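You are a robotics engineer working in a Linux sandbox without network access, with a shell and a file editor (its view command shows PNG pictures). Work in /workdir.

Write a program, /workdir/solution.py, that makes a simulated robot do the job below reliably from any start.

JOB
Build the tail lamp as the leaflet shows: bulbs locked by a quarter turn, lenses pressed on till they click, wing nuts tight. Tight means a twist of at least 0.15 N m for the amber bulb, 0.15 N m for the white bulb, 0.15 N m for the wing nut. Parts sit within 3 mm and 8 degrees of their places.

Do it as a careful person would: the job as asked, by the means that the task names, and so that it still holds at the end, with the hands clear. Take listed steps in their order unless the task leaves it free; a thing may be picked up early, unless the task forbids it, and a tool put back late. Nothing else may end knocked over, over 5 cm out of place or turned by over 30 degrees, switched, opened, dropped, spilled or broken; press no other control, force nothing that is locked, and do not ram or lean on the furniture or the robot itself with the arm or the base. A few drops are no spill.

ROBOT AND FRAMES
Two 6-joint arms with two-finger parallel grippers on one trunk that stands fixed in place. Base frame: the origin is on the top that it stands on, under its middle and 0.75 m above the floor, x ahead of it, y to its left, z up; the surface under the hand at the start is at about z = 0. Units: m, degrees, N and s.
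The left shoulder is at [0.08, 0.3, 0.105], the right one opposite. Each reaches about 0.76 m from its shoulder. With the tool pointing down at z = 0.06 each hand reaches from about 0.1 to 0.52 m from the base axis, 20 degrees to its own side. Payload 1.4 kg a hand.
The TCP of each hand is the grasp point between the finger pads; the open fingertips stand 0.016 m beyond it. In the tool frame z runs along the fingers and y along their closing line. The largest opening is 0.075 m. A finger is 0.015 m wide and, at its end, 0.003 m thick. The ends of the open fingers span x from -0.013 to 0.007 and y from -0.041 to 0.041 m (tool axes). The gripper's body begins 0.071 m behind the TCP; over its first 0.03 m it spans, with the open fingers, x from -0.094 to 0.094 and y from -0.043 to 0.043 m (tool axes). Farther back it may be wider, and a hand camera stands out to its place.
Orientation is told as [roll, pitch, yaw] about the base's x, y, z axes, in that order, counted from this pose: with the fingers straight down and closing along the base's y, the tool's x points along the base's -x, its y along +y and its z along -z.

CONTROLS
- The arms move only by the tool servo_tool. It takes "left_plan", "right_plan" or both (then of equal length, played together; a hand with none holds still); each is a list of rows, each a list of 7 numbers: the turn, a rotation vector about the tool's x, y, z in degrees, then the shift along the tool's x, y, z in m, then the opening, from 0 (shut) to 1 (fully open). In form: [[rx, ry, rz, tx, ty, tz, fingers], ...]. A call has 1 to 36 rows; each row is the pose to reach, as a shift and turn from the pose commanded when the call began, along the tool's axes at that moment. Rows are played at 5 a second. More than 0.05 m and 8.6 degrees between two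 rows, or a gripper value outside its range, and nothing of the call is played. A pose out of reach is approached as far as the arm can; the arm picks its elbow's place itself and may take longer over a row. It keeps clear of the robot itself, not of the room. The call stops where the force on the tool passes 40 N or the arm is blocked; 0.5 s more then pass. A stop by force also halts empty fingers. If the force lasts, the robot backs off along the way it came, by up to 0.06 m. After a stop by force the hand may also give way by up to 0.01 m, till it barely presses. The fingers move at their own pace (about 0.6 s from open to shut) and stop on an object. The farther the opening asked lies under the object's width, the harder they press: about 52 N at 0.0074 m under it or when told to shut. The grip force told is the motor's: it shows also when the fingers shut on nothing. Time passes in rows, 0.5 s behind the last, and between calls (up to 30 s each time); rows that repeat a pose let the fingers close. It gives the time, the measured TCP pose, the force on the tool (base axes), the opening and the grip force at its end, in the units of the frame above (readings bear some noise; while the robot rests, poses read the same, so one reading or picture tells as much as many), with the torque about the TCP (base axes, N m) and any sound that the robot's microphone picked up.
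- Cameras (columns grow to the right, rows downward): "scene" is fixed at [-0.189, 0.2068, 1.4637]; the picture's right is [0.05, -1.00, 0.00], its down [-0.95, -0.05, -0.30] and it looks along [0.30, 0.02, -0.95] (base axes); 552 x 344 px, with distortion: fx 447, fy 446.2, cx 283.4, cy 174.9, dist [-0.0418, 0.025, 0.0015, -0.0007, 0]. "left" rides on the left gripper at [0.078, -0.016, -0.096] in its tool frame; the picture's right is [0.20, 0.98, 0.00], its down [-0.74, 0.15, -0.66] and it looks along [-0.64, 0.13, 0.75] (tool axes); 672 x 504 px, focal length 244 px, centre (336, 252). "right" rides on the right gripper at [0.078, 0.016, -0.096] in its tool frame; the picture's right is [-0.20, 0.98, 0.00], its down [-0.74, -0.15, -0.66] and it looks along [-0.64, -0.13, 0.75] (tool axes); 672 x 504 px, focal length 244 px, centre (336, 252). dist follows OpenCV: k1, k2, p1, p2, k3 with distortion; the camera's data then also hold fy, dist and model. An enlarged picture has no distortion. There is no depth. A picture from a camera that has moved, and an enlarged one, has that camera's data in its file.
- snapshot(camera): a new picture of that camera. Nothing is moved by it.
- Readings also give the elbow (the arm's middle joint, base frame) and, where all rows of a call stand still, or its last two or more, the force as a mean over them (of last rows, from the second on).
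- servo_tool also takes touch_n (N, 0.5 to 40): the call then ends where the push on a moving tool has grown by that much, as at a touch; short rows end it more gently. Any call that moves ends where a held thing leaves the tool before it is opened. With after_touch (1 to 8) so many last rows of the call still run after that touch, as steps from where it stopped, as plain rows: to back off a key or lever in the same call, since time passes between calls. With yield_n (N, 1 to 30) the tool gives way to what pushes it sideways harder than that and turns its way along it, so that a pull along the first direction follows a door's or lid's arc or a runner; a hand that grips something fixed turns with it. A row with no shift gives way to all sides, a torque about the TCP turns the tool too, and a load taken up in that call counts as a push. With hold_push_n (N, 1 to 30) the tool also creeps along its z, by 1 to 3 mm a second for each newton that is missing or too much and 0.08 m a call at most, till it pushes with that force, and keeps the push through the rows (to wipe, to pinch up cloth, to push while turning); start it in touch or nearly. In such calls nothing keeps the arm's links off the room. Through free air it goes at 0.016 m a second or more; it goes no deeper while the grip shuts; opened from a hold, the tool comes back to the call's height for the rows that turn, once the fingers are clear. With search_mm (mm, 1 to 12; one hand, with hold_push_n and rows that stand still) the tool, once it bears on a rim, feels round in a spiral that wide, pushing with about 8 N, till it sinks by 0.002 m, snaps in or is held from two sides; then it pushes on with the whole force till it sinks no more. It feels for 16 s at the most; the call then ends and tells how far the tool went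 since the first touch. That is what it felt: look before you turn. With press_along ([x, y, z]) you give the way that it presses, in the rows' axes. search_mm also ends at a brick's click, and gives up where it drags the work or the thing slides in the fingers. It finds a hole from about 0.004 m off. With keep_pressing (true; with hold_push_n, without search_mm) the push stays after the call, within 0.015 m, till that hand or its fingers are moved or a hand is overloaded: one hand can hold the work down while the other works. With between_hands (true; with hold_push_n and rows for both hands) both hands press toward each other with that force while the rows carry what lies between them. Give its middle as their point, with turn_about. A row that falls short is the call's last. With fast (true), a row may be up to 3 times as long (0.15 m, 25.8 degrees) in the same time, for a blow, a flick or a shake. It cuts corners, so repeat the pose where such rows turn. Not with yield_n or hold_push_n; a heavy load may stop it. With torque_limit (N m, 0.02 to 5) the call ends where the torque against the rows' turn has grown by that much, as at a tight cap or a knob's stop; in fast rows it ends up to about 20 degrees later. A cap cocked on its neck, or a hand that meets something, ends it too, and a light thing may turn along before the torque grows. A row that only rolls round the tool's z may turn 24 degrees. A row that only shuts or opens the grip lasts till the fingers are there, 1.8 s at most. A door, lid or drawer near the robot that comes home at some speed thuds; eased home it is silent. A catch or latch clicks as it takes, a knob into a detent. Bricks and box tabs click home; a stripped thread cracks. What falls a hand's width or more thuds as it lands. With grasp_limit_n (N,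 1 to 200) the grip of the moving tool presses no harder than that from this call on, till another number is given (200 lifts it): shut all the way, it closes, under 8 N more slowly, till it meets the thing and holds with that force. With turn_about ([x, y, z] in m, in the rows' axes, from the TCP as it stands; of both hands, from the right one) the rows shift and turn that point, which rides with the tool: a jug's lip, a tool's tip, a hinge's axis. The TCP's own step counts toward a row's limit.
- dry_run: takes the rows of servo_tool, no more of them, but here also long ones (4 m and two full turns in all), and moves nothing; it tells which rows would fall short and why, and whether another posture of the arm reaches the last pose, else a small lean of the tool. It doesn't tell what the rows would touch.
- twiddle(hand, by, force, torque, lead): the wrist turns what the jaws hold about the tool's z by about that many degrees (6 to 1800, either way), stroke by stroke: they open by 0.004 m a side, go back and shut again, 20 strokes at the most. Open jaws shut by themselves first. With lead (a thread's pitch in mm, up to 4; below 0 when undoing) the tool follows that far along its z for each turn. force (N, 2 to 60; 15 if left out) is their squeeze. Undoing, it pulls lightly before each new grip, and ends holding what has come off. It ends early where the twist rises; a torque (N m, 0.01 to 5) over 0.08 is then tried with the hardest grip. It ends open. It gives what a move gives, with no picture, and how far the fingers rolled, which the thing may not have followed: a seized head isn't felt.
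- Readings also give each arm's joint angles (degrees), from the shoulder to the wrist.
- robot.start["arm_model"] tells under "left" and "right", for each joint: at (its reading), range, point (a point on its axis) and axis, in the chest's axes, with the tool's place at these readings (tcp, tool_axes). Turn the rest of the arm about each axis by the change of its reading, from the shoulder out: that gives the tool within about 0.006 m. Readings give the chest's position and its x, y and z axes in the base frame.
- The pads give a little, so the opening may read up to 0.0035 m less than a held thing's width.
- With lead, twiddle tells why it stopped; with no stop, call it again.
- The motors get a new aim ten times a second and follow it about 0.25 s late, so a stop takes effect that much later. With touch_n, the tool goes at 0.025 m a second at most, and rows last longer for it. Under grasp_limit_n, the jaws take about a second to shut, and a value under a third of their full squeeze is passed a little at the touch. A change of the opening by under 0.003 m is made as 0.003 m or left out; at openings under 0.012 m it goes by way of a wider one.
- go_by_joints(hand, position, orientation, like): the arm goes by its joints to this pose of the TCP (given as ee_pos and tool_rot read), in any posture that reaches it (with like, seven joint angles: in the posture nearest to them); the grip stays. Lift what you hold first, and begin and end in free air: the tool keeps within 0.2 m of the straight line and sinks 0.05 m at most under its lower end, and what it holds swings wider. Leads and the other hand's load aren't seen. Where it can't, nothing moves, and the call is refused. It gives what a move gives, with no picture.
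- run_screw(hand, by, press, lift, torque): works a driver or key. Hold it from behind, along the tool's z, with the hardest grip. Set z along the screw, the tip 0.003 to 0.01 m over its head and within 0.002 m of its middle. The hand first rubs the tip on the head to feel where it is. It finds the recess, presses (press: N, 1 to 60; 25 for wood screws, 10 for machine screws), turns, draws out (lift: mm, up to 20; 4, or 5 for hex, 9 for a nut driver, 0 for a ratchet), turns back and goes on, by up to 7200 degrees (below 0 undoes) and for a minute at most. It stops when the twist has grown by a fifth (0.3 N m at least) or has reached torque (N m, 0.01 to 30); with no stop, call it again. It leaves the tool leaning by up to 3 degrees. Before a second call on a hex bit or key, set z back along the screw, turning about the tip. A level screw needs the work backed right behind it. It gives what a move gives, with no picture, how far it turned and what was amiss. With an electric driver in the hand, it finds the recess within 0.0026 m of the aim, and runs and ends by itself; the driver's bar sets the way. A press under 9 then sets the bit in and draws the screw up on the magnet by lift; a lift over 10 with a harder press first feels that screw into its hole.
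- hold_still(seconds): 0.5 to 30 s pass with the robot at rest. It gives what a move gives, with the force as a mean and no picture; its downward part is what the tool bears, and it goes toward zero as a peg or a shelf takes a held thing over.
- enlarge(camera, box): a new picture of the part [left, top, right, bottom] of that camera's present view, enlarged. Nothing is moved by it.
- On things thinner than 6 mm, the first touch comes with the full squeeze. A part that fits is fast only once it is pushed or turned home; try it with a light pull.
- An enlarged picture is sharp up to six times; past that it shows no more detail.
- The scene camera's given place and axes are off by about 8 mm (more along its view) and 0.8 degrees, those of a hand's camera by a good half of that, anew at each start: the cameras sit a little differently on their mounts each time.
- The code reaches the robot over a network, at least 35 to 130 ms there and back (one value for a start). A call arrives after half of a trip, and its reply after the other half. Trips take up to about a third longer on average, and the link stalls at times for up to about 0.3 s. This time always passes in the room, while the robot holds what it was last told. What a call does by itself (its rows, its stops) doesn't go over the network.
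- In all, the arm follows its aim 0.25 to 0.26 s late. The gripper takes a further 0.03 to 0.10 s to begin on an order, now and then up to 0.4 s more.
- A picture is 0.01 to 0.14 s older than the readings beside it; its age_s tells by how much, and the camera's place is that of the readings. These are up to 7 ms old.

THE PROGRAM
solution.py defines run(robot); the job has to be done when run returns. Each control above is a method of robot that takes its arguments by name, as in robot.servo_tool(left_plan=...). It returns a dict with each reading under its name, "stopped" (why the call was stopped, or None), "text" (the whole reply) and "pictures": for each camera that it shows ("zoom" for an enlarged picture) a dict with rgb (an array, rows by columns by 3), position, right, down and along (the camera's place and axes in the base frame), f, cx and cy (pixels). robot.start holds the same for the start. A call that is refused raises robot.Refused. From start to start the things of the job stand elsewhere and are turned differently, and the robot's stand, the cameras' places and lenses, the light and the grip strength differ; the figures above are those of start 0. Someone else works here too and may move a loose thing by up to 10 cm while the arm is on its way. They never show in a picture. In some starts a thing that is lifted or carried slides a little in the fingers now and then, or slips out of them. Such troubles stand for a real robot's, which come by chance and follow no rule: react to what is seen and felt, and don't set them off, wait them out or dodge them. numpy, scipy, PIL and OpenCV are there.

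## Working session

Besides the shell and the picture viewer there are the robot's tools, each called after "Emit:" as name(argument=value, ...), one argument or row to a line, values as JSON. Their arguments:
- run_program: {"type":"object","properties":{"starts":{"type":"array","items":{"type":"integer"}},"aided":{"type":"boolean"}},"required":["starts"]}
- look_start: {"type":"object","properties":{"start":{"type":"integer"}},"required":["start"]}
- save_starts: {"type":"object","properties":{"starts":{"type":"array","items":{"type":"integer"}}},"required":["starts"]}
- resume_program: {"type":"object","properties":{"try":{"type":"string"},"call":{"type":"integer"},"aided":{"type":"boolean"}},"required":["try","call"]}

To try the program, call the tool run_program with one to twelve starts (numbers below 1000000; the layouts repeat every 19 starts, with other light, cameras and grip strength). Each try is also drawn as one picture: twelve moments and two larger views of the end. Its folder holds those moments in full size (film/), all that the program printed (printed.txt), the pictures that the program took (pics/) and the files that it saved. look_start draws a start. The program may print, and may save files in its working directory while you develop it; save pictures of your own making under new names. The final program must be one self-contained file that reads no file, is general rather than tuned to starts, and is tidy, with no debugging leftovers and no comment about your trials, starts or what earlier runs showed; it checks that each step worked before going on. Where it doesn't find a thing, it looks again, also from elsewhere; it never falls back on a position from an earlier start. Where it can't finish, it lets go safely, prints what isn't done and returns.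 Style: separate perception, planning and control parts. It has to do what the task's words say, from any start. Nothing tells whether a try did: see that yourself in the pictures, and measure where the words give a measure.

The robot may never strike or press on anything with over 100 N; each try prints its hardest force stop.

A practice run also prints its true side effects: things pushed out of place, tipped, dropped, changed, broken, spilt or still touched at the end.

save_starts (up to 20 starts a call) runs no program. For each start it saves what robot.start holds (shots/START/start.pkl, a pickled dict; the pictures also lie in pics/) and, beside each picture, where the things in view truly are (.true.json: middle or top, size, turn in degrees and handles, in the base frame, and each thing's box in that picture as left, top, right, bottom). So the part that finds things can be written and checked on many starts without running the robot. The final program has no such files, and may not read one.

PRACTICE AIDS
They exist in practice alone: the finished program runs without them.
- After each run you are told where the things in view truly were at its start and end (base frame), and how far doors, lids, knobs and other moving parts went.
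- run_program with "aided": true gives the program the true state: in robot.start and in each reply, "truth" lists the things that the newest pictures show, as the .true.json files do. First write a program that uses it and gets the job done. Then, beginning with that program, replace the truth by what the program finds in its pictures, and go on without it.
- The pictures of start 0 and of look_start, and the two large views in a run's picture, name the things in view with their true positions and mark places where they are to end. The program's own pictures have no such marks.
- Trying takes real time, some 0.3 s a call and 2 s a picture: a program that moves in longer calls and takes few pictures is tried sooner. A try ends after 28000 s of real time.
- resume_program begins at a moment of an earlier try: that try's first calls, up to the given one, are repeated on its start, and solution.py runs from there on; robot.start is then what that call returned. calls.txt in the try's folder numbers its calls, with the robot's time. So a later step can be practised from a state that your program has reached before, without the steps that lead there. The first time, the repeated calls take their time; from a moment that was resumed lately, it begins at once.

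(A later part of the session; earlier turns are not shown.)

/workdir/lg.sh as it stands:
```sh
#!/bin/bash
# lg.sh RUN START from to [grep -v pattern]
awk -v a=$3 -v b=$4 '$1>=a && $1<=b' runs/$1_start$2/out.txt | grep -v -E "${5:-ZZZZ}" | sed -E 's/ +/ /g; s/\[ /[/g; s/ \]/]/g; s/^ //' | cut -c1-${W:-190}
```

View /workdir/tmp/a.png

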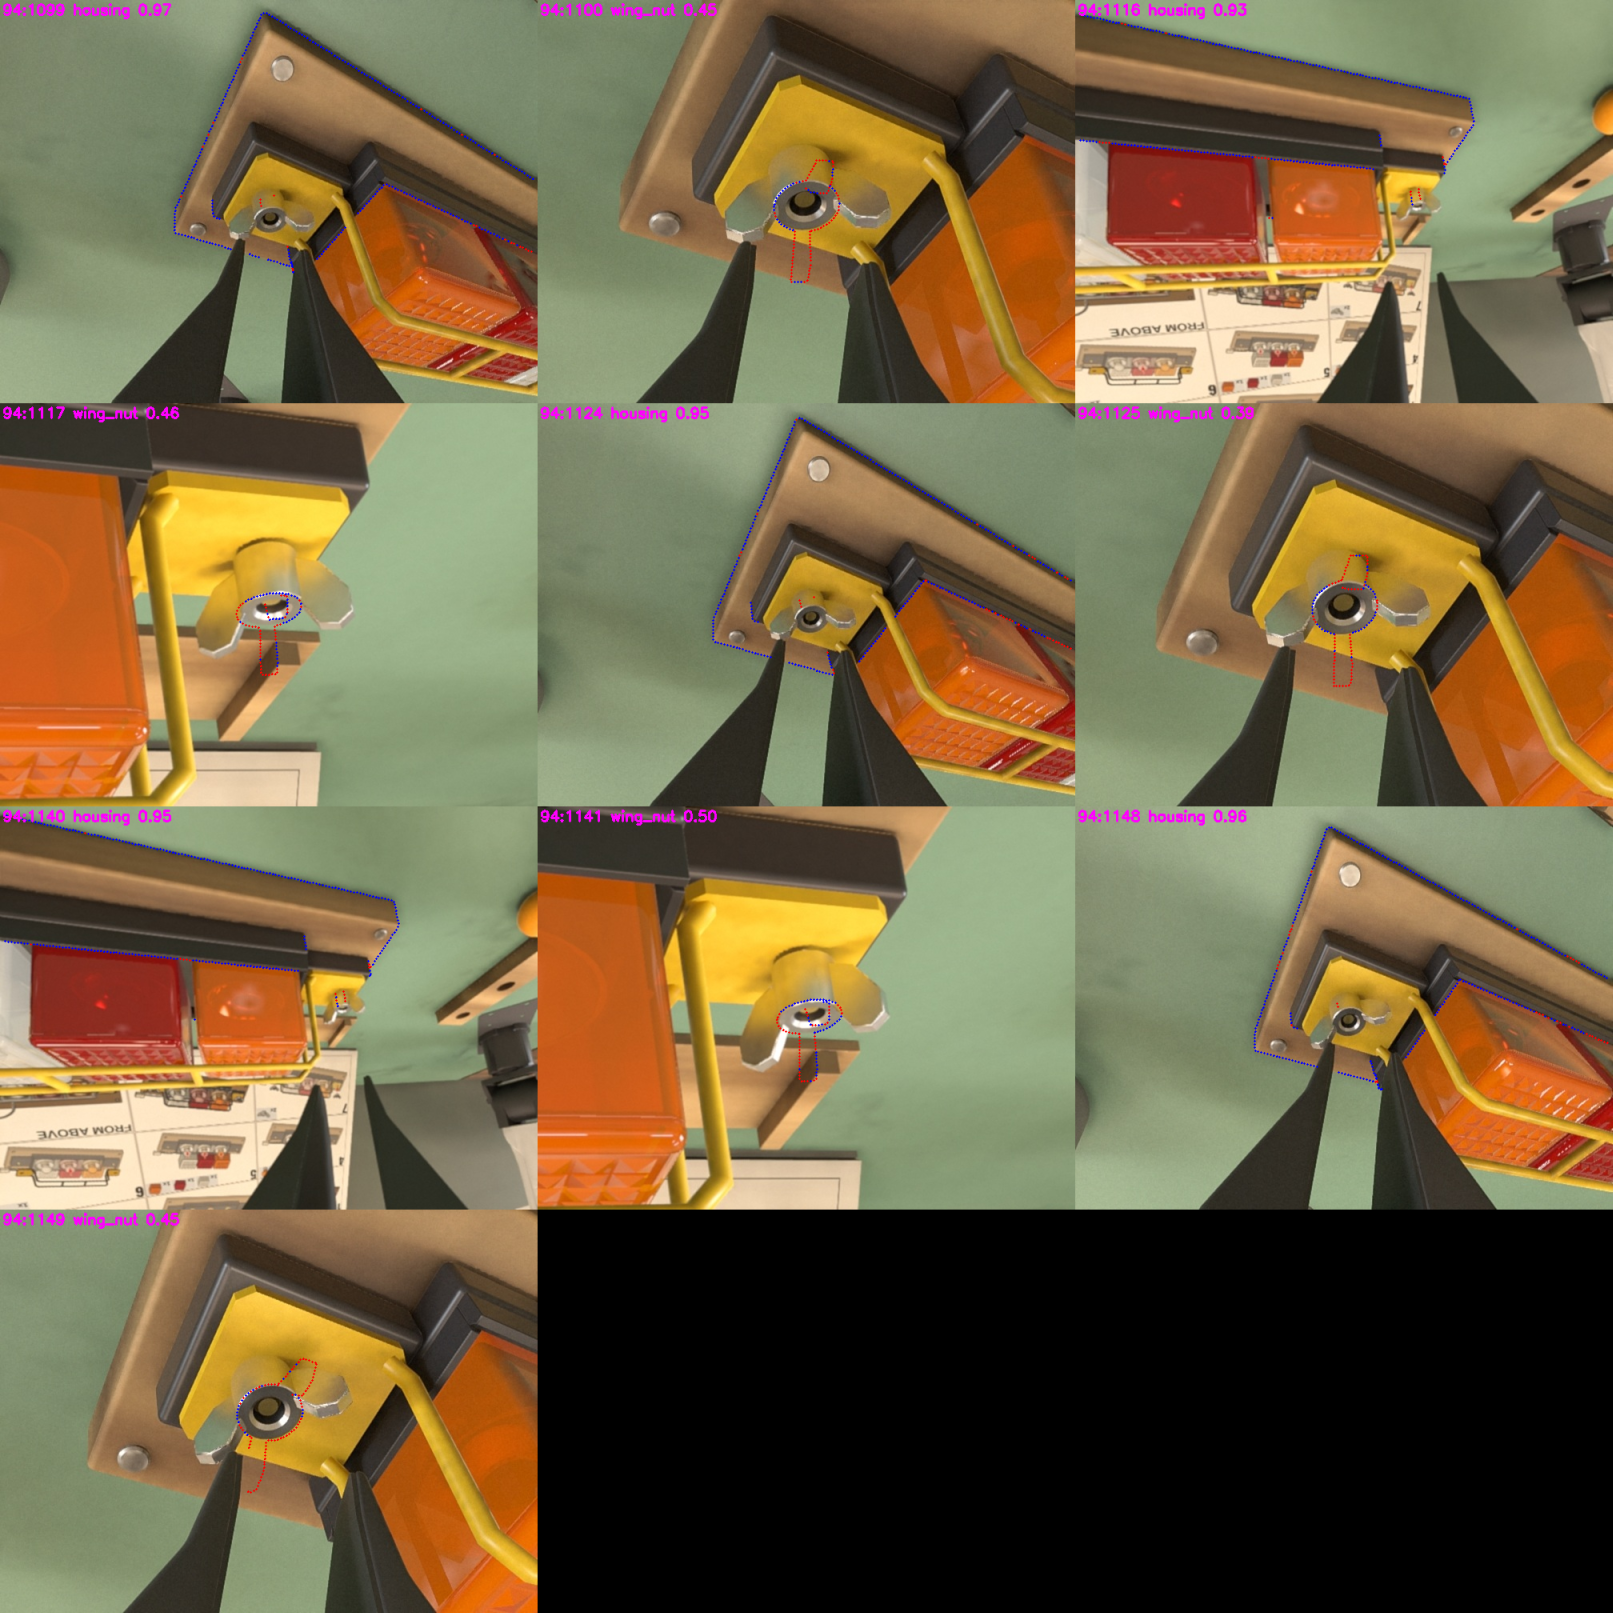

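```bash
cd /workdir && cat src/g_eyes.py; W=230 ./lg.sh 054 94 1040 1092 'zzzz' | grep -v 'fit housing' | head -70
```

```text
# ======================================================================================
# Perception: measuring with the hand cameras
# ======================================================================================

class Eyes:
    """Takes pictures and measures the housing and the parts in them."""

    SIZE, FOCAL = np.array([672, 504]), 244.0
    GOOD = 0.45

    def __init__(self, robot, bench, calibration):
        self.robot, self.bench, self.calibration = robot, bench, calibration

    def view(self, arm, around=None, reach=0.06):
        """A picture; with a point to look at, an enlarged one of what lies within reach of it."""
        mount = self.calibration.mount(arm.side)
        camera = arm.tool @ mount
        local = None if around is None else apply(inv(camera), around)
        if local is None or local[2] < reach:
            picture = self.robot.snapshot(camera=arm.side)["pictures"][arm.side]
        else:
            half = np.clip(reach / local[2] * self.FOCAL * 4 / 3, 57, self.SIZE[0] / 2) * np.array([1, 0.75])
            centre = np.clip(local[:2] / local[2] * self.FOCAL + self.SIZE / 2, half, self.SIZE - half)
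            box = np.round(np.r_[centre - half, centre + half]).astype(int).tolist()
            picture = self.robot.enlarge(camera=arm.side, box=box)["pictures"]["zoom"]
        return View(picture, camera, [(inv(mount) @ T, solids) for T, solids in gripper_scene(arm.width)])

    def close_up(self, arm, part, margin=0.005):
        return self.view(arm, part.middle, max(0.04, 1.1 * part.kind.reach + margin))

    def scene(self, arm, *without):
        if arm.load:
            arm.load.part.pose = arm.tool @ arm.load.pose
        return self.bench.scene(*without)

    def measure_fingertips(self, arm):
        """Finds the camera's mount from the outline of the open fingers."""
        view = self.view(arm, apply(arm.tool, EZ * 0.004), 0.045)
        view.gripper = []
        tool = arm.tool
        fingers = [Solid(apply(T, solid.points), "finger", solid.traced)
                   for T, solids in gripper_scene(arm.width) for solid in solids]
        fit = fit_outline([view], tool, fingers, self.scene(arm), freedom(0.3 * DEG, 4 * MM), view.pose[:3, 3])
        if fit.score > self.GOOD:
            turn = np.kron(np.eye(2), tool[:3, :3])
            self.calibration.add_fingertips(arm.side, inv(fit.pose) @ view.pose, turn.T @ fit.information @ turn)
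        return fit

    def correct(self, arm, view, camera, information):
        """Takes in a measured camera pose: the calibration learns from it and the rest is corrected."""
        view.pose = camera
        self.calibration.add_sighting(arm.side, arm.reading, arm.aim, camera, information)
        arm.correction = camera @ inv(self.calibration.camera(arm.side, arm.reading, arm.aim)[0])

    def anchor(self, arm, view, least=GOOD):
        """Measures the camera against the housing."""
        housing, steps = self.bench.housing, 1.3 * self.calibration.doubt(arm.side, arm.reading, arm.aim)
        fit = fit_outline([view], housing.pose, HOUSING, self.scene(arm, housing), steps, view.pose[:3, 3])
        if fit.score > least and fit.count * fit.score > 50:
            self.correct(arm, view, inv(fit.pose) @ view.pose, fit.information)
            return fit
        return None

    def fit_part(self, arm, view, part, T, steps, **options):
        return fit_outline([view], T, part.kind.looks(T), self.scene(arm, part), steps, apply(T, part.kind.middle),
                           **options)

    def measure(self, arm, view, part, shift, turn, least=GOOD):
        """Measures a part at rest near where it is thought to be, and tells whether it fits there.

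        Its height and tilt tell about the camera, though a nut is too small to tell much.
        On its side a nut may have rolled, which makes no difference to its grasps.
        """
        middle = part.middle
        to_part = lever(middle - view.pose[:3, 3])
        doubt = 1.3 * norm(to_part @ self.calibration.doubt(arm.side, arm.reading, arm.aim))
        lying, own = tilt_of(part.pose) > 30 * DEG, np.eye(6)[:, 2:5]
        height = doubt[5] / (4 if part.kind is NUT else 1)
        steps = freedom((*doubt[:2], turn * (lying or part.kind.folds > 0)), (shift, shift, height))
        if lying and part.kind is NUT:
            own = np.c_[own, np.r_[part.pose[:3, 2], 0, 0, 0]]
            steps = np.c_[steps, 11 * DEG * own[:, 3]]
        fit = self.fit_part(arm, view, part, part.pose, steps)
        if fit.score > least:
            seen, part.pose = (nudged(pose(middle), ways @ ways.T @ fit.step) @ pose(-middle) @ part.pose
                               for ways in (own, own[:, :3]))
            shared = fit.information @ own
            known = fit.information - shared @ np.linalg.solve(own.T @ shared + np.eye(own.shape[1]), shared.T)
            self.correct(arm, view, seen @ inv(fit.pose) @ view.pose, to_part.T @ known @ to_part / 2)
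        return fit.score > least

    def try_every_way(self, arm, view, part):
        """Lays a part in the rest and heading that fit best round where its bulk seems to be."""
        kind, steps = part.kind, freedom((0, 0, 10 * DEG), (4 * MM, 4 * MM, 1.5 * MM))
        bulk = np.average(kind.balls[:, :3], 0, kind.balls[:, 3] ** 3)
        guesses = [shifted(T, (apply(part.pose, bulk) - apply(T, bulk)) * (1, 1, 0))
                   for rest in kind.rests for T in kind.headings(rest, 20 * DEG)]
        fit, guess = max(((self.fit_part(arm, view, part, T, steps), T) for T in guesses), key=lambda pair: pair[0].evidence)
        if fit.score > self.GOOD:
            part.pose = shifted(fit.pose, EZ * (guess - fit.pose)[2, 3])

    def measure_load(self, arm):
        """Measures how the part sits in the fingers: first near where it was gripped, then as if it had slid.

        A nut that is held by its hub may have spun, which makes no difference to how it is set on.
        """
        load, tool, kind = arm.load, arm.tool, arm.load.part.kind
        middle, gripped = apply(tool @ load.pose, kind.middle), tool @ load.gripped
        view, askew = self.view(arm, middle, max(0.04, 1.2 * kind.reach)), (0.4 + (not kind.folds)) * DEG
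        spins = kind is NUT and load.grasp.fitting

        def fit_within(turn, shift, slide):
            steps = np.c_[freedom((askew, turn, askew), (shift, 0.3 * MM, shift), tool[:3, :3]),
                          np.r_[0, 0, 0, EZ * slide], np.r_[gripped[:3, 2] * 10 * DEG * spins, 0, 0, 0]]
            fit = self.fit_part(arm, view, load.part, gripped, steps)
            fit.pose = fit.pose @ flat(0, 0, -yaw_of(inv(gripped) @ fit.pose) * spins)
            return fit

        near, far = fit_within(0.7 * DEG, 0.6 * MM, 0.1 * MM), fit_within(4 * DEG, 1.5 * MM, 3 * MM)
        across_view = norm(np.cross(far.step[3:], unit(middle - view.pose[:3, 3])))
        plain = near.score < self.GOOD or across_view > MM or tilt_of(inv(gripped) @ far.pose) > 2 * DEG
        if plain and far.score > max(near.score + 0.15, self.GOOD):
            load.pose = load.gripped = inv(tool) @ far.pose
        elif near.score > self.GOOD:
            load.pose = inv(tool) @ near.pose

    def measure_heading(self, arm, part):
        """Measures how a part on its stud is turned; gives by how much that differs from what was thought."""
        steps = freedom((0, 0, 9 * DEG), (0.7 * MM, 0.7 * MM, MM))
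        fit = self.fit_part(arm, self.close_up(arm, part), part, part.pose, steps)
        turn = fit.step[2] * (fit.score > self.GOOD)
        part.pose = part.pose @ flat(0, 0, turn)
        return turn

    def inspect(self, arm, part, doubt):
        """The pose of a part in the housing that is within some doubt of where it is thought; None if it is not seen."""
        self.anchor(arm, self.view(arm, np.array((0, 0.6 * part.middle[1], FLOOR)), 0.13))
        view, turn = self.close_up(arm, part), doubt / max(part.kind.reach, 0.025)
        steps, headings = freedom((turn, turn, turn * bool(part.kind.folds)), doubt), [0]
        if part.kind is NUT:
            steps, headings = freedom((0, 0, 8 * DEG), (0.7 * MM, 0.7 * MM, doubt)), range(0, 180, 15)
        fit = max((self.fit_part(arm, view, part, part.pose @ flat(0, 0, yaw * DEG), steps) for yaw in headings),
                  key=lambda fit: fit.evidence)
        return fit.pose if fit.score > self.GOOD else None
1047 1759.1 fit wing_nut 95 0.72 [0. 0. -2.37 -0.09 0.48 0.03]
1047 1759.1 measure_heading right wing nut[0 126 45] -> -0.04134
1049 1762.6 settle [155.5 -81.8 -4.5 1.3 126. 57.6] -> True
1050 1764.2 close_on right wing nut[0 126 45] . 30 -> None
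1050 1764.2 ST close_on r tcp [1.4 125.5 56.7] w 12.3 slack [-0.3 -0.2 0.3 -0.3 -0.3 -0.3] F [-0.3 2.3 1.5] T [0.06 -0.06 -0.04]
1055 1774.5 stroke wing nut[0 126 45] wing nut y0.126 3.142 -> (right False)
1063 1796.6 fit wing_nut 105 0.67 [0. 0. -4.3 -0.26 -0.01 0.37]
1063 1796.6 measure_heading left wing nut[0 126 45] -> -0.075
1066 1801.3 settle [167.9 -28.5 8.1 -0.4 128. 57.] -> True
1067 1802.9 close_on left wing nut[0 126 45] . 30 -> None
1067 1802.9 ST close_on l tcp [0.5 127.5 57.6] w 12.3 slack [-0.4 0.2 0.2 -0. -0.2 -0.2] F [0.8 -0.8 2.] T [0.14 0.07 0.02]
1071 1809.0 stroke wing nut[0 126 45] wing nut y0.126 3.142 -> (left False)
1079 1832.8 fit wing_nut 53 0.62 [0. 0. -1.11 -0.05 0.07 0.05]
1079 1832.8 measure_heading right wing nut[0 126 45] -> -0.01941
1080 1834.8 ST BIGSLACK r tcp [-2.6 122.9 63.9] w 19.6 slack [0.3 1.6 1.5 -2.6 -0.8 -0.8] F [-0.7 1.1 8.3] T [-0.07 0.08 -0.07]
1081 1836.6 ST BIGSLACK r tcp [-2.9 123.2 63.6] w 19.6 slack [0.2 2.5 1.4 -1.9 -0.7 -0.8] F [-0.2 0.3 9.4] T [-0.1 0.09 -0.08]
1082 1838.4 settle [153.8 -89.7 -9.1 1.6 125.1 57.1] -> False
1084 1841.8 << servo_tool right hand out of reach, approached as far as the arm can: row 1 (row 1: the arm can't take that pose from this posture; short by 0.0 m and 3.0 degrees)
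1084 1841.8 !! close_on the arm could not follow
1084 1841.8 !! stroke the arm could not follow
1084 1841.8 !! fasten the arm could not follow
1084 1841.8 >> recover wing nut y0.126
1089 1848.0 back_off right -> None
1089 1848.0 ST back_off r tcp [14.9 129.8 103.7] w 19.9 slack [-0.5 1. -1.5 1.1 0. -0.7] F [-2.8 -5.8 -3.1] T [0.04 -0.02 -0.05]
1089 1848.0 >> reconsider wing nut[0 126 45] wing nut y0.126
1092 1852.4 fit wing_nut 123 0.39 [0. 0. -21.89 0.08 -0.02 0.89]
1092 1852.4 fit wing_nut 122 0.22 [0. 0. -2.95 1.72 -3.39 2.62]
1092 1852.4 fit wing_nut 124 0.23 [0. 0. -12.45 0.38 -0.63 3.57]
1092 1852.4 fit wing_nut 124 0.23 [0. 0. -26.04 0.35 -0.65 3.56]
1092 1852.4 fit wing_nut 98 0.31 [0. 0. 19.07 0.19 -0.16 3.08]
1092 1852.4 fit wing_nut 99 0.46 [0. 0. 3.77 0.05 -0.04 0.81]
1092 1852.4 fit wing_nut 100 0.28 [0. 0. 4.46 -0.59 1.56 3.08]
1092 1852.4 fit wing_nut 98 0.47 [0. 0. -25.53 0.06 -0.12 0.84]
1092 1852.4 fit wing_nut 102 0.27 [0. 0. -6.84 -0.86 2. 1.84]
1092 1852.4 fit wing_nut 112 0.31 [0. 0. -5.24 1.31 -2.73 3.17]
1092 1852.4 fit wing_nut 111 0.32 [0. 0. -20.39 1.35 -2.75 3.2]
1092 1852.4 fit wing_nut 125 0.39 [0. 0. -9.58 0.06 -0.19 1.1]
1092 1852.4 inspect right wing nut[0 126 45] 0.003 -> [-0. -0. -161.7 0.1 125.9 36.9]
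1092 1852.4 >> fasten wing nut[0 126 46] wing nut y0.126
```

```bash
cd /workdir && cat src/e_outline.py
```

```text
# ======================================================================================
# Perception: fitting the outlines of solids to pictures
# ======================================================================================

def shade(rgb):
    """Colour measures whose differences hardly depend on exposure or colour cast."""
    log = np.log(np.asarray(rgb, np.float32) + 12)
    return np.stack([2 * (log[..., 0] - log[..., 1]), log[..., 2] - log[..., 1], 0.35 * log[..., 1]], -1)


SHADES = shade(list(COLOURS.values()))
MODEL_ERROR = 0.05 * MM


class View:
    """A picture, the pose of its camera (x right, y down, z along) and the gripper's solids in it."""

    def __init__(self, picture, camera, gripper=()):
        self.rgb = np.asarray(picture["rgb"], np.uint8)
        self.focal = picture["f"]
        self.centre = np.array([picture["cx"], picture["cy"]], float) - 0.5
        self.size = np.array(self.rgb.shape[1::-1])
        self.pose = camera
        self.gripper = gripper

    def project(self, points):
        """Pixels and depths of points."""
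        local = (points - self.pose[:3, 3]) @ self.pose[:3, :3]
        return local[..., :2] / np.maximum(local[..., 2:], 0.005) * self.focal + self.centre, local[..., 2]

    def rays(self, pixels):
        """Directions of pixels, scaled to a depth of one."""
        slope = (np.asarray(pixels, float) - self.centre) / self.focal
        return slope @ self.pose[:3, :2].T + self.pose[:3, 2]

    def on_level(self, pixels, height=0.0):
        rays = self.rays(pixels)
        return self.pose[:3, 3] + rays * ((height - self.pose[2, 3]) / np.minimum(rays[..., 2:], -1e-3))

    def contains(self, pixels, margin=0):
        return ((pixels >= margin) & (pixels <= self.size - 1 - margin)).all(-1)

    def near_things(self):
        return [(self.pose @ T, solids) for T, solids in self.gripper]

    def cast(self, pixels, scene):
        """Depth, material and place in the scene's list of what each pixel shows first."""
        rays, origin = self.rays(pixels), self.pose[:3, 3]
        down = rays[:, 2] < -0.05
        depth = np.where(down, -origin[2] / np.minimum(rays[:, 2], -0.05), 10.0)
        material = np.where(down, MATERIAL["table"], MATERIAL["unknown"])
        owner = np.full(len(rays), -1)
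        square = (rays * rays).sum(1)
        for index, (T, solids) in enumerate(scene):
            start, local = (origin - T[:3, 3]) @ T[:3, :3], rays @ T[:3, :3]
            for solid in solids:
                to = solid.centre - start
                near = np.flatnonzero(to @ to - (local @ to) ** 2 / square < solid.radius ** 2)
                if len(near):
                    found = solid.depth_along(start, local[near])
                    first = found < depth[near] + (owner[near] < 0) * 0.02
                    hit = near[first]
                    depth[hit], material[hit], owner[hit] = found[first], solid.material, index
        return depth, material, owner

    def in_front(self, points):
        """Points that span what lies in front of the camera of the hull of the given ones."""
        depth = self.project(points)[1] - 0.015
        front, behind = depth > 0, depth <= 0
        share = depth[front, None] / (depth[front, None] - depth[behind])
        cuts = points[front, None] + share[..., None] * (points[behind] - points[front, None])
        return np.vstack([points[front], cuts.reshape(-1, 3)])

    def paint(self, image, T, solid, value, grow):
        """Writes a value into the pixels that a solid covers, and some more round them."""
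        pixels = self.project(self.in_front(apply(T, solid.points)))[0]
        if len(pixels):
            hull = np.round(cv2.convexHull(pixels.astype(np.float32))).astype(np.int32)
            cv2.fillConvexPoly(image, hull, value)
            cv2.polylines(image, [hull], True, value, 2 * grow - 1)

    def cover(self, scene, grow):
        mask = np.zeros(self.rgb.shape[:2], np.uint8)
        for T, solids in scene:
            for solid in solids:
                if solid.radius:
                    self.paint(mask, T, solid, 1, grow)
        return mask > 0

    def sample(self, pixels):
        at = np.float32(pixels)
        return np.float32(cv2.remap(self.rgb, at[..., 0], at[..., 1], cv2.INTER_LINEAR, borderMode=cv2.BORDER_REPLICATE))


class Outline:
    """Points on the visible outline of a body, with the change of colour expected across each."""

    MARGIN = 1.5

    def __init__(self, view, T, solids, scene, spacing):
        self.view = view
        pieces = [self.round_solid(view, T, solid, index, spacing) for index, solid in enumerate(solids)
                  if solid.traced]
        table = np.vstack([np.zeros((0, 10))] + pieces)
        table = table[view.contains(table[:, 3:5], 4)]
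        everything = [(T, solids)] + list(scene) + view.near_things()
        across = self.MARGIN * table[:, 5:7]
        depth, material, owner = (found.reshape(2, -1) for found in view.cast(
            np.vstack([table[:, 3:5] - across, table[:, 3:5] + across]), everything))
        contrast = SHADES[material[1]] - SHADES[material[0]]
        rim = np.array([isinstance(solid, Rim) for solid in solids])[table[:, 9].astype(int)]
        silhouette = ((owner[0] == 0) & (material[0] == table[:, 8]) & (depth[0] > table[:, 7] - 0.012)
                      & (depth[1] > table[:, 7] + np.where(owner[1] == 0, 0.0025, -0.004))
                      & ((norm(contrast) > 0.15) | np.isin(material[1], VARIED)))
        unhidden = ((owner == 0) & np.isin(material, VARIED)) | (depth > table[:, 7] - 0.004)
        keep = np.where(rim, unhidden.all(0), silhouette)
        table, contrast = table[keep], contrast[keep]
        self.points, self.pixels, self.normals, self.depths = table[:, :3], table[:, 3:5], table[:, 5:7], table[:, 7]
        self.change = (contrast / np.maximum(norm(contrast), 0.15)[:, None] ** 2).astype(np.float32)
        self.varied = (rim | np.isin(material, VARIED).any(0))[keep]

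    @staticmethod
    def round_solid(view, T, solid, index, spacing):
        """Rows of point, pixel, normal, depth, material and index along the outline of one solid."""
        points = apply(T, solid.points) if isinstance(solid, Rim) else view.in_front(apply(T, solid.points))
        pixels, depth = view.project(points)
        if not len(points) or depth.min() < 0.01 or (pixels.max(0) < 0).any() or (pixels.min(0) > view.size).any():
            return np.zeros((0, 10))
        start = cv2.convexHull(pixels.astype(np.float32), returnPoints=False)[:, 0]
        end = np.roll(start, -1)
        edge = pixels[end] - pixels[start]
        length = np.maximum(norm(edge), 1e-6)
        run = np.r_[0, np.cumsum(length)]
        along = np.arange(spacing / 2, run[-1], spacing)
        on = np.searchsorted(run, along) - 1
        if isinstance(solid, Rim):
            shown = ((solid.faces @ T[:3, :3].T * unit(view.pose[:3, 3] - points)).sum(1) > 0.05)[start[on]]
            along, on = along[shown], on[shown]
        a, b, share = start[on], end[on], (along - run[on]) / length[on]
        at = pixels[a] + share[:, None] * edge[on]
        share = share * depth[a] / (share * depth[a] + (1 - share) * depth[b])
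        return np.c_[points[a] + share[:, None] * (points[b] - points[a]), at,
                     edge[on][:, ::-1] * (1, -1) / length[on, None], depth[a] + share * (depth[b] - depth[a]),
                     np.tile((solid.material, index), (len(on), 1))]

    def pull(self):
        """Pixels that each point moves outward per metre that it is shifted along x, y and z."""
        view = self.view
        inward = -(self.normals * (self.pixels - view.centre)).sum(1) / view.focal
        return np.c_[self.normals, inward] @ view.pose[:3, :3].T * (view.focal / self.depths)[:, None]

    def jacobian(self, pivot):
        pull = self.pull()
        return np.c_[np.cross(self.points - pivot, pull), pull]

    def profiles(self, reach):
        """Across each point: how well the colour changes as expected, and how sharp an edge there is.

        Beside metal, print or something unknown, any edge will do.
        """
        width = 2 * reach + 1
        steps = np.arange(-reach - 2, reach + 3)
        pixels = self.pixels[:, None] + steps[None, :, None] * self.normals[:, None]
        along = 1.5 * self.normals[:, None, ::-1] * (1, -1)
        rgb = sum(self.view.sample(pixels + k * along) for k in (-1, 0, 1)) / 3

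        def rise(values):
            return (values[:, 3:3 + width] - values[:, 1:1 + width] + values[:, 4:] - values[:, :width]) / 2

        match = np.where(self.varied[:, None], (norm(rise(np.log(rgb + 12))) - 0.06) / 0.4,
                         rise(np.einsum("nsc,nc->ns", shade(rgb), self.change)))
        return np.clip(match, 0, 1), norm(rgb[:, 3:3 + width] - rgb[:, 1:1 + width])

    def edges(self, reach):
        """How far outside each point the picture has its edge, and how far that edge can be trusted."""
        match, sharp = self.profiles(reach)
        steps, rows = np.arange(-reach, reach + 1), np.arange(len(match))
        best = np.clip((match * np.sqrt(sharp) * np.exp(-0.5 * (steps / reach) ** 2)).argmax(1), 2, 2 * reach - 2)
        best += np.stack([sharp[rows, best + k] for k in (-1, 0, 1)], 1).argmax(1) - 1
        before, peak, after = (sharp[rows, best + k] for k in (-1, 0, 1))
        between = np.clip(0.5 * (before - after) / np.minimum(before - 2 * peak + after, -1e-3), -1, 1)
        found = match[rows, best]
        return steps[best] + between, np.clip(2.5 * found, 0, 1) * (found > 0.15)


@dataclass
class Fit:
    """A fitted pose, the step that led to it and what the pictures tell about that step."""
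    pose: np.ndarray
    step: np.ndarray
    information: np.ndarray = field(default_factory=lambda: np.zeros((6, 6)))
    count: int = 0
    score: float = 0.0

    @property
    def evidence(self):
        return (self.score - 0.3) * self.count ** 0.5


def coarse_shift(match, jacobian, reach, spread, random):
    """The parameters that lay the outline on most matching edges, by a narrowing random search."""
    mean, covariance = np.zeros(jacobian.shape[1]), np.eye(jacobian.shape[1]) * spread ** 2
    rows = np.arange(len(match))
    for draws, blur in ((1200, 4), (300, 3), (300, 2), (300, 1.5), (300, 1), (300, 1)):
        soft = cv2.GaussianBlur(match, (0, 0), sigmaX=blur * reach / 30 + 0.3, sigmaY=1e-3)
        soft = np.pad(soft, ((0, 0), (1, 1)))
        trials = random.multivariate_normal(mean, covariance, draws)
        trials[0] = mean
        at = np.clip(np.round(trials @ jacobian.T).astype(int) + reach + 1, 0, 2 * reach + 2)
        best = trials[np.argsort(-soft[rows, at].sum(1))[:25]]
        mean, covariance = best.mean(0), np.atleast_2d(np.cov(best.T)) * 1.5 + np.eye(len(mean)) * spread ** 2 * 1e-4
    return best[0]


def freedom(turn, shift, axes=np.eye(3)):
    """The steps (6 x n) that a fit may take: how far it may turn about and shift along the given axes."""
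    sizes = np.r_[np.broadcast_to(turn, 3), np.broadcast_to(shift, 3)]
    return (np.kron(np.eye(2), axes) * sizes)[:, sizes > 0]


def fit_outline(views, T, solids, scene, steps, pivot=None, reaches=None, tries=3):
    """Moves a body from the pose T, within the given steps about the pivot, till its outline fits the views."""
    best = None
    for seed in range(tries):
        fit = fit_once(views, T, solids, scene, steps, pivot, reaches, np.random.default_rng(seed))
        best = fit if best is None or fit.score > best.score else best
        if best.score > 0.75:
            break
    return best


def fit_once(views, T, solids, scene, steps, pivot, reaches, random):
    pivot = T[:3, 3] if pivot is None else pivot
    x = np.zeros(steps.shape[1])

    def moved():
        return nudged(pose(pivot), steps @ x) @ pose(-pivot) @ T

    def trace(spacing):
        return [outline for outline in (Outline(view, moved(), solids, scene, spacing) for view in views)
                if len(outline.points)]

    if reaches is None:
        doubt = np.hstack([1] + [norm(outline.jacobian(pivot) @ steps) for outline in trace(12)])
        widest = min(2.5 * np.percentile(doubt, 80), 80)
        reaches = [int(widest / 2 ** k) for k in range(4) if widest / 2 ** k >= 9] + [6, 4, 4]
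    for reach in reaches:
        outlines = trace(7 if reach > 8 else 4)
        if sum(len(outline.points) for outline in outlines) < 8:
            return Fit(moved(), steps @ x)
        full = np.vstack([outline.jacobian(pivot + (steps @ x)[3:]) for outline in outlines])
        J = full @ steps
        if reach > 8:
            match = np.vstack([outline.profiles(reach)[0] / (1 + outline.varied[:, None]) for outline in outlines])
            match = match.astype(np.float32)
            x += coarse_shift(match, J, reach, reach / reaches[0], random)
            continue
        offset, trust = np.hstack([outline.edges(reach) for outline in outlines])
        swell = np.hstack([0.2 + MODEL_ERROR * outline.view.focal / outline.depths for outline in outlines])
        J, full, change = np.c_[J, swell], np.c_[full, swell], np.zeros(len(x) + 1)
        for scale in (2.5, 1.5, 1.0, 1.0):
            weight = trust / (1 + ((offset - J @ change) / scale) ** 2) ** 2 / np.sqrt(1 + len(trust) / 20)
            change = np.linalg.solve((J.T * weight) @ J + np.eye(len(change)), (J.T * weight) @ offset - np.r_[x, 0])
        x += change[:-1]
    good = (trust > 0.3) & (np.abs(offset - J @ change) < 1.5)
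    known = (full.T * weight) @ full
    known = known[:6, :6] - np.outer(known[6, :6], known[6, :6]) / (known[6, 6] + 1)
    return Fit(moved(), steps @ x, known, len(good), good.mean())
```

```bash
cd /workdir && grep -n -i -A32 'def nut\|^NUT\|def wing' src/d_models.py | head -120; cat exp/h.py; cat show.py
```

```text
239:def nut_kind():
240-    wing = MM * np.array([(6, 1.7), (11, 4), (15.9, 10.9), (15.8, 15.7), (13, 17.6), (9.2, 16.6), (5, 9.8)])
241-
242:    def wings(corners, faces):
243-        return [Solid([(side * x, y, z) for x, z in corners for y in faces], "steel") for side in (-1, 1)]
244-
245-    lying = wings(wing, (0.0013, 0.0015)) + [Solid(lathe([(0.0065, 0), (0.0065, 0.0102)]), "steel")]
246-    standing = wings(wing[3:], (-0.0015, 0.0015)) + [Solid(lathe([(0.0065, 0.0099), (0.0065, 0.0102)]), "steel")]
247-    grasps = [pinch((0, 0, 0.007), 0.004 - abs(lean) / 2e4, 0, lean, 0.013, 0.026) for lean in (0, 15, -15, 28, -28)]
248-    # On its side a nut may have one wing tip on the table, so the lowest corner of the pads goes there.
249-    tips = {0: (2.5, 0), 20: (2.5, 0), -20: (2.5, 0), 54: (4.0, -2.2), -54: (4.0, 3.5), 60: (4.2, -2.2), -60: (4.2, 3.5),
250-            75: (4.5, -0.9), -75: (4.5, 2.4), 90: (5.5, 0.9), -90: (5.5, 0.9), 110: (4.3, 2.9), -110: (4.3, -1.5)}
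251-    grasps += [pinch((0, 0, 0.013), depth * MM, 90, lean, 0.032, 0.043, aside=aside * MM, fitting=False)
252-               for lean, (depth, aside) in tips.items()]
253-    rests = [pose((0, 0.009, 0.0065), rot(EX * 90 * DEG)), np.eye(4)]
254-    return Kind("wing nut", lying, [post(0.0065, 0, 0.01), block(0.016, 0.0015, 0.004, 0.0176)], 2,
255-                np.array([(0, 0, 0.0055, 0.0055), (0.012, 0, 0.013, 0.004), (-0.012, 0, 0.013, 0.004)]), grasps, 25,
256-                rests, rests + [pose(EZ * 0.0025, rot(EX * 22 * DEG))], standing,
257-                turning_grasps=[pinch(EZ * 0.008, 0.003 - abs(lean) / 5e4, 0, lean, 0.013, 0.02) for lean in range(-8, 37, 4)])
258-
259-
260-def leaflet_kind():
261-    """A board that leans back on a stand; the origin is the middle of its lower edge."""
262-    lean = rot(EY * 27 * DEG)
263-    tent = [(x, y, z) for x, z in ((0, 0), (0, 0.004), (0.133, 0.265), (0.193, 0)) for y in (-0.21, 0.21)]
264-    blocks = [Block(pose(lean @ (0.028, 0, 0.149), lean), (0.03, 0.213, 0.151)), block(0.04, 0.213, 0, 0.2, 0.153)]
265-    front = [Solid([(x, y + side, z) for x, z in ((0, 0), (0, 0.004), (0.05, 0.102), (0.05, 0)) for side in (-0.07, 0.07)],
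266-                   "paper") for y in (-0.14, 0, 0.14)]
267-    return Kind("leaflet", front + [Solid(tent, "paper", False)], blocks, 1, front=[Solid(tent[:6], "paper")])
268-
269-
270-def seal_rest_kind():
271-    pieces = [(0.031, 0.07, 0, 0.004, 0, 0)] + [(0.031, 0.004, 0, 0.012, 0, y) for y in (-0.0575, 0.0575)]
272-    return Kind("seal rest", [Solid(slab(*piece), "wood") for piece in pieces], [block(*piece) for piece in pieces], 2)
273-
274-
import pickle,time,io,base64,zlib,traceback,re
np.set_printoptions(precision=2,suppress=True,linewidth=200)
K6=np.array([57.3]*3+[1e3]*3)
OUT=open('out.txt','w')
ALLK={k.name:k for k in STOCK+[LAMP]}
class Tap:
    n=0;clock=0;last=None;use={};truth=[]
    def __init__(s,robot): s.r=robot;s.start=robot.start;s.Refused=robot.Refused
    def __getattr__(s,name):
        f=getattr(s.r,name)
        def call(**kw):
            Tap.n+=1;t=time.time()
            try: r=f(**kw)
            except s.Refused as e: P('   << REFUSED',name,str(e)[:300]);raise
            u=Tap.use.setdefault(name,[0,0,0]);u[0]+=1;u[1]+=time.time()-t;u[2]+=min(30,r.get('clock',Tap.clock)-Tap.clock);Tap.clock=r.get('clock',Tap.clock);Tap.last=r
            if 'truth' in r and name in('snapshot','enlarge'): Tap.truth=r['truth']
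            extra=[l for l in r.get('text','').split('\n') if name not in('snapshot','enlarge') and l.strip() and ('out of reach' in l or not re.match(r'\s*(left|right|chest|clock|truth|stops so far)',l))]
            if extra or r.get('stopped'): P('   <<',name,' | '.join(extra)[:300])
            return r
        return call
def P(*a): print(f'{Tap.n:4d} {Tap.clock:6.1f}',*a,file=OUT,flush=True)
def D6(T,G=np.eye(4)): return difference(T,G)*K6
def _globals():
    g={}
    for k in ALLK.values():
        g['k'+k.name]=k
        for i,gr in enumerate(k.grasps): g[f'g{k.name}{i}']=gr
    for c in(Calibration,Arm,Bench,Thing,Load,Block,Solid,Grasp,Patch): g['c'+c.__name__]=c
    return g
def dump(job,name):
    ids={id(v):k for k,v in _globals().items()};ids[id(job.eyes.robot)]='robot'
    class Pk(pickle.Pickler):
        def persistent_id(s,o): return ids.get(id(o))
    b=io.BytesIO();Pk(b).dump(dict(n=Tap.n,cal=job.calibration.__dict__,bench={k:([(type(c).__name__,{a:(np.float16(x) if a=='aside' else x) for a,x in c.__dict__.items()}) for c in v] if k=='clutter' else v) for k,v in job.bench.__dict__.items()},arms={h:{k:v for k,v in a.__dict__.items() if k!='calibration'} for h,a in job.arms.items()},working=job.hands.working,todo=len(job.to_do),table=job.scout.table))
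    open(f'ck_{Tap.n:04d}_{name}.bin','wb').write(zlib.compress(b.getvalue()));import resource;P('CHECKPOINT',name,'rss',resource.getrusage(0).ru_maxrss//1024)
def restore(job,blob):
    g=_globals();g['robot']=job.eyes.robot
    class Up(pickle.Unpickler):
        def persistent_load(s,k): return g[k]
    d=Up(io.BytesIO(zlib.decompress(base64.b64decode(blob)))).load();cl=[]
    for n,v in d['bench']['clutter']:
        c=g['c'+n].__new__(g['c'+n]);c.__dict__.update({a:(np.float64(x) if a=='aside' else x) for a,x in v.items()});cl.append(c)
    d['bench']['clutter']=cl
    Tap.n=d['n'];job.calibration.__dict__.update(d['cal']);job.bench.__dict__.update(d['bench']);job.hands.working=d['working'];job.to_do=SEATS[len(SEATS)-d['todo']:];job.scout.table=d['table']
    for h,a in job.arms.items(): a.__dict__.update(d['arms'][h])
REC=[]
def skey(so):
    if so is PALM: return 'PALM'
    for k,f in FINGERS.items():
        if so is f: return f'FINGERS[{k}]'
    for n,k in ALLK.items():
        if so is k.solids: return f'ALLK[{n!r}].solids'
        if so is k.standing_solids: return f'ALLK[{n!r}].standing_solids'
    return '[]'
_fit=fit_outline;DRAW=[False]
def fit_outline(views,T,solids,scene,steps,pivot=None,reaches=None,**kw):
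    f=_fit(views,T,solids,scene,steps,pivot,reaches,**kw)
    if DRAW[0]:
        name=next((k.name.replace(' ','_') for k in ALLK.values() if solids is k.solids or solids is k.standing_solids),'other')
        v=views[0];P('     fit',name,f.count,round(f.score,2),f.step*K6)
        REC.append(dict(n=Tap.n,name=name,cam=v.pose.copy(),f=v.focal,c=v.centre,grip=[(a,skey(b)) for a,b in v.gripper],T=T,solids=skey(solids),scene=[(a,skey(b)) for a,b in scene],steps=steps,pivot=pivot,out=f.pose,score=f.score))
        cv2.imwrite(f'r{Tap.n:04d}.jpg',v.rgb.astype(np.uint8)[...,::-1],[1,94])
    return f
def state(arm,tag=''):
    P('  ST',tag,arm.side[0],'tcp',np.round(arm.tool[:3,3]*1e3,1),'w',round(arm.width*1e3,1),'slack',np.round(arm.slack/DEG,1),'F',arm.force,'T',arm.torque,*(['load',np.round(D6(arm.tool@arm.load.pose),1),'raw',round((chain(arm.reading)[0]@arm.load.pose)[2,3]*1e3,1),'rawtcp',round(chain(arm.reading)[0][2,3]*1e3,1)] if arm.load else []))
def brief(x):
    if isinstance(x,Arm): return x.side
    if isinstance(x,(Thing,Seat)): return x.kind.name+(str(np.round(x.middle*1e3).astype(int)) if isinstance(x,Thing) else f' y{x.y}')
    if isinstance(x,Kind): return x.name
    if isinstance(x,Hop): return f'HOP {brief(x.part)} {x.arm.side} g{[g is x.grasp for g in x.part.kind.grasps].index(True)} final={x.final} cost {x.cost:.1f} to {np.round(D6(x.target))} q {np.round(x.arm.joints_for(x.start)/DEG)}'
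    if isinstance(x,Shove): return f'SHOVE {brief(x.part)} {x.arm.side} {np.round(x.along,2)} q {np.round(x.arm.joints_for(x.start)/DEG)}'
    if isinstance(x,(bool,np.bool_,str,int)) or x is None: return str(x)
    if isinstance(x,(float,np.floating)): return f'{x:.4g}'
    if isinstance(x,np.ndarray) and x.shape==(6,): return str(x*K6)
    if isinstance(x,np.ndarray) and x.shape==(4,4): return str(np.round(D6(x),1))
    if isinstance(x,(tuple,list)) and len(x)<5: return '('+' '.join(map(brief,x))+')'
    return '.'
def trace(cls,*names,st=False,pre=False):
    for name in names:
        def wrap_(f,name=name):
            def g(*a,**k):
                if pre: P('>>',name,*map(brief,a[1:]))
                try: r=f(*a,**k)
                except Trouble as e: P('  !!',name,e);raise
                if not pre or r is not None: P('  ',name,*(map(brief,a[1:]) if not pre and name!='next_move' else ()),'->',brief(r))
                if st: state(a[0] if isinstance(a[0],Arm) else a[1] if isinstance(a[1],Arm) else a[1].arm,name)
                return r
            return g
        setattr(cls,name,wrap_(getattr(cls,name)))
trace(Job,'fill','examine','search','search_everywhere','perform','fasten','reconsider','recover',pre=True);trace(Planner,'next_move');trace(Scout,'review','look_for','find_housing');trace(Eyes,'inspect','measure_heading')
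trace(Hands,'close_on','come_down','put_down','sink','push','back_off','shove',st=True);trace(Arm,'settle');trace(Fitter,'line_up','goes_in','resists',st=True);trace(Fitter,'stroke','press_till_snap','gauge','press_seal','press_lens')
_follow=Arm.follow
def follow(arm,*a,**k):
    try: _follow(arm,*a,**k)
    finally:
        if k.get('free',True) and np.abs(arm.slack).max()>2.5*DEG: state(arm,'BIGSLACK')
Arm.follow=follow
_fill=Job.fill
def fill(job,seat):
    DRAW[0]=True;dump(job,f'seat{len(SEATS)-len(job.to_do)}');_fill(job,seat)
Job.fill=fill
_ts=Scout.take_stock
def take_stock(s,shots):
    d=DRAW[0];DRAW[0]=False;_ts(s,shots);DRAW[0]=d
Scout.take_stock=take_stock
_Job=Job;_run=run
def experiment(job):
    if not CK: job.survey()
    job.assemble();print('BUILT')
def run(robot):
    job=Job(Tap(robot));t0=time.time();c0=time.process_time()
    try:
        if CK: restore(job,CK)
        experiment(job)
    except Trouble as e: P('STOPPED',e);print('STOPPED',e,len(job.to_do))
    except Exception: P(traceback.format_exc());print(traceback.format_exc()[-120:])
    try: job.withdraw()
    except Exception: P(traceback.format_exc())
    import resource;P('END rss',resource.getrusage(0).ru_maxrss//1024,'real',round(time.time()-t0),'cpu',round(time.process_time()-c0),{k:np.round(v).tolist() for k,v in Tap.use.items()});pickle.dump(REC,open('rec.pkl','wb'))
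"""python3 show.py RUN START cols scale n1 n2-n3 ... [raw] -> tmp/a.png : recorded pictures with the fitted outlines"""
from lib import *
ALLK={k.name:k for k in STOCK+[LAMP]}
def records(run,s): return pickle.load(open(f'/workdir/runs/{run}_start{s}/rec.pkl','rb'))
def view_of(run,s,r):
    rgb=cv2.imread(f'/workdir/runs/{run}_start{s}/r{r["n"]:04d}.jpg')[...,::-1]
    return View(dict(rgb=rgb,f=r['f'],cx=r['c'][0]+.5,cy=r['c'][1]+.5),r['cam'],[(a,eval(b)) for a,b in r['grip']])
def scene_of(r): return [(a,eval(b)) for a,b in r['scene']]
def pic(run,s,n,R=None,raw=False):
    R=[r for r in (R or records(run,s)) if r['n']==n];v=view_of(run,s,R[0]);sc=672/v.rgb.shape[1]
    im=cv2.resize(v.rgb.astype(np.uint8),None,fx=sc,fy=sc,interpolation=cv2.INTER_CUBIC);last={}
    for r in R:
        k=(r['name'],tuple(np.round(r['T'][:3,3],2)))
        if k not in last or r['score']>last[k]['score']+.15: last[k]=r
    for r in last.values():
        if not raw: draw(view_of(run,s,r),r['out'],eval(r['solids']),scene_of(r),sc,im=im)
    cv2.putText(im,f'{s}:{n} '+' '.join(f"{r['name'][:9]} {r['score']:.2f}" for r in last.values()),(3,18),0,.6,(255,0,255),2);return im
if __name__=='__main__':
    a=sys.argv[1:];raw='raw' in a;a=[x for x in a if x!='raw'];run,s0,cols,sc=a[0],a[1],int(a[2]),float(a[3]);ims=[]
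    for p in a[4:]:
        s=s0
        if ':' in p: s,p=p.split(':')
        R=records(run,s);lo,hi=map(int,(p.split('-')*2)[:2])
        ims+=[pic(run,s,n,R,raw) for n in sorted({r['n'] for r in R if lo<=r['n']<=hi})]
    grid(ims,cols,sc=sc);print(len(ims))
```

```bash
cd /workdir && W=230 ./lg.sh 054 94 1063 1080 'fit hous' | head -40; grep -E '^ *(106[6-9]|107[01])' runs/054_start94/calls.txt | cut -c1-400
```

```text
1063 1796.6 fit wing_nut 105 0.67 [0. 0. -4.3 -0.26 -0.01 0.37]
1063 1796.6 measure_heading left wing nut[0 126 45] -> -0.075
1066 1801.3 settle [167.9 -28.5 8.1 -0.4 128. 57.] -> True
1067 1802.9 close_on left wing nut[0 126 45] . 30 -> None
1067 1802.9 ST close_on l tcp [0.5 127.5 57.6] w 12.3 slack [-0.4 0.2 0.2 -0. -0.2 -0.2] F [0.8 -0.8 2.] T [0.14 0.07 0.02]
1071 1809.0 stroke wing nut[0 126 45] wing nut y0.126 3.142 -> (left False)
1079 1832.8 fit wing_nut 53 0.62 [0. 0. -1.11 -0.05 0.07 0.05]
1079 1832.8 measure_heading right wing nut[0 126 45] -> -0.01941
1080 1834.8 ST BIGSLACK r tcp [-2.6 122.9 63.9] w 19.6 slack [0.3 1.6 1.5 -2.6 -0.8 -0.8] F [-0.7 1.1 8.3] T [-0.07 0.08 -0.07]
1066 1801.3 s servo_tool
1067 1802.9 s servo_tool
1068 1805.1 s servo_tool
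1069 1806.1 s servo_tool
1070 1807.5 s servo_tool
1071 1809.0 s servo_tool
```

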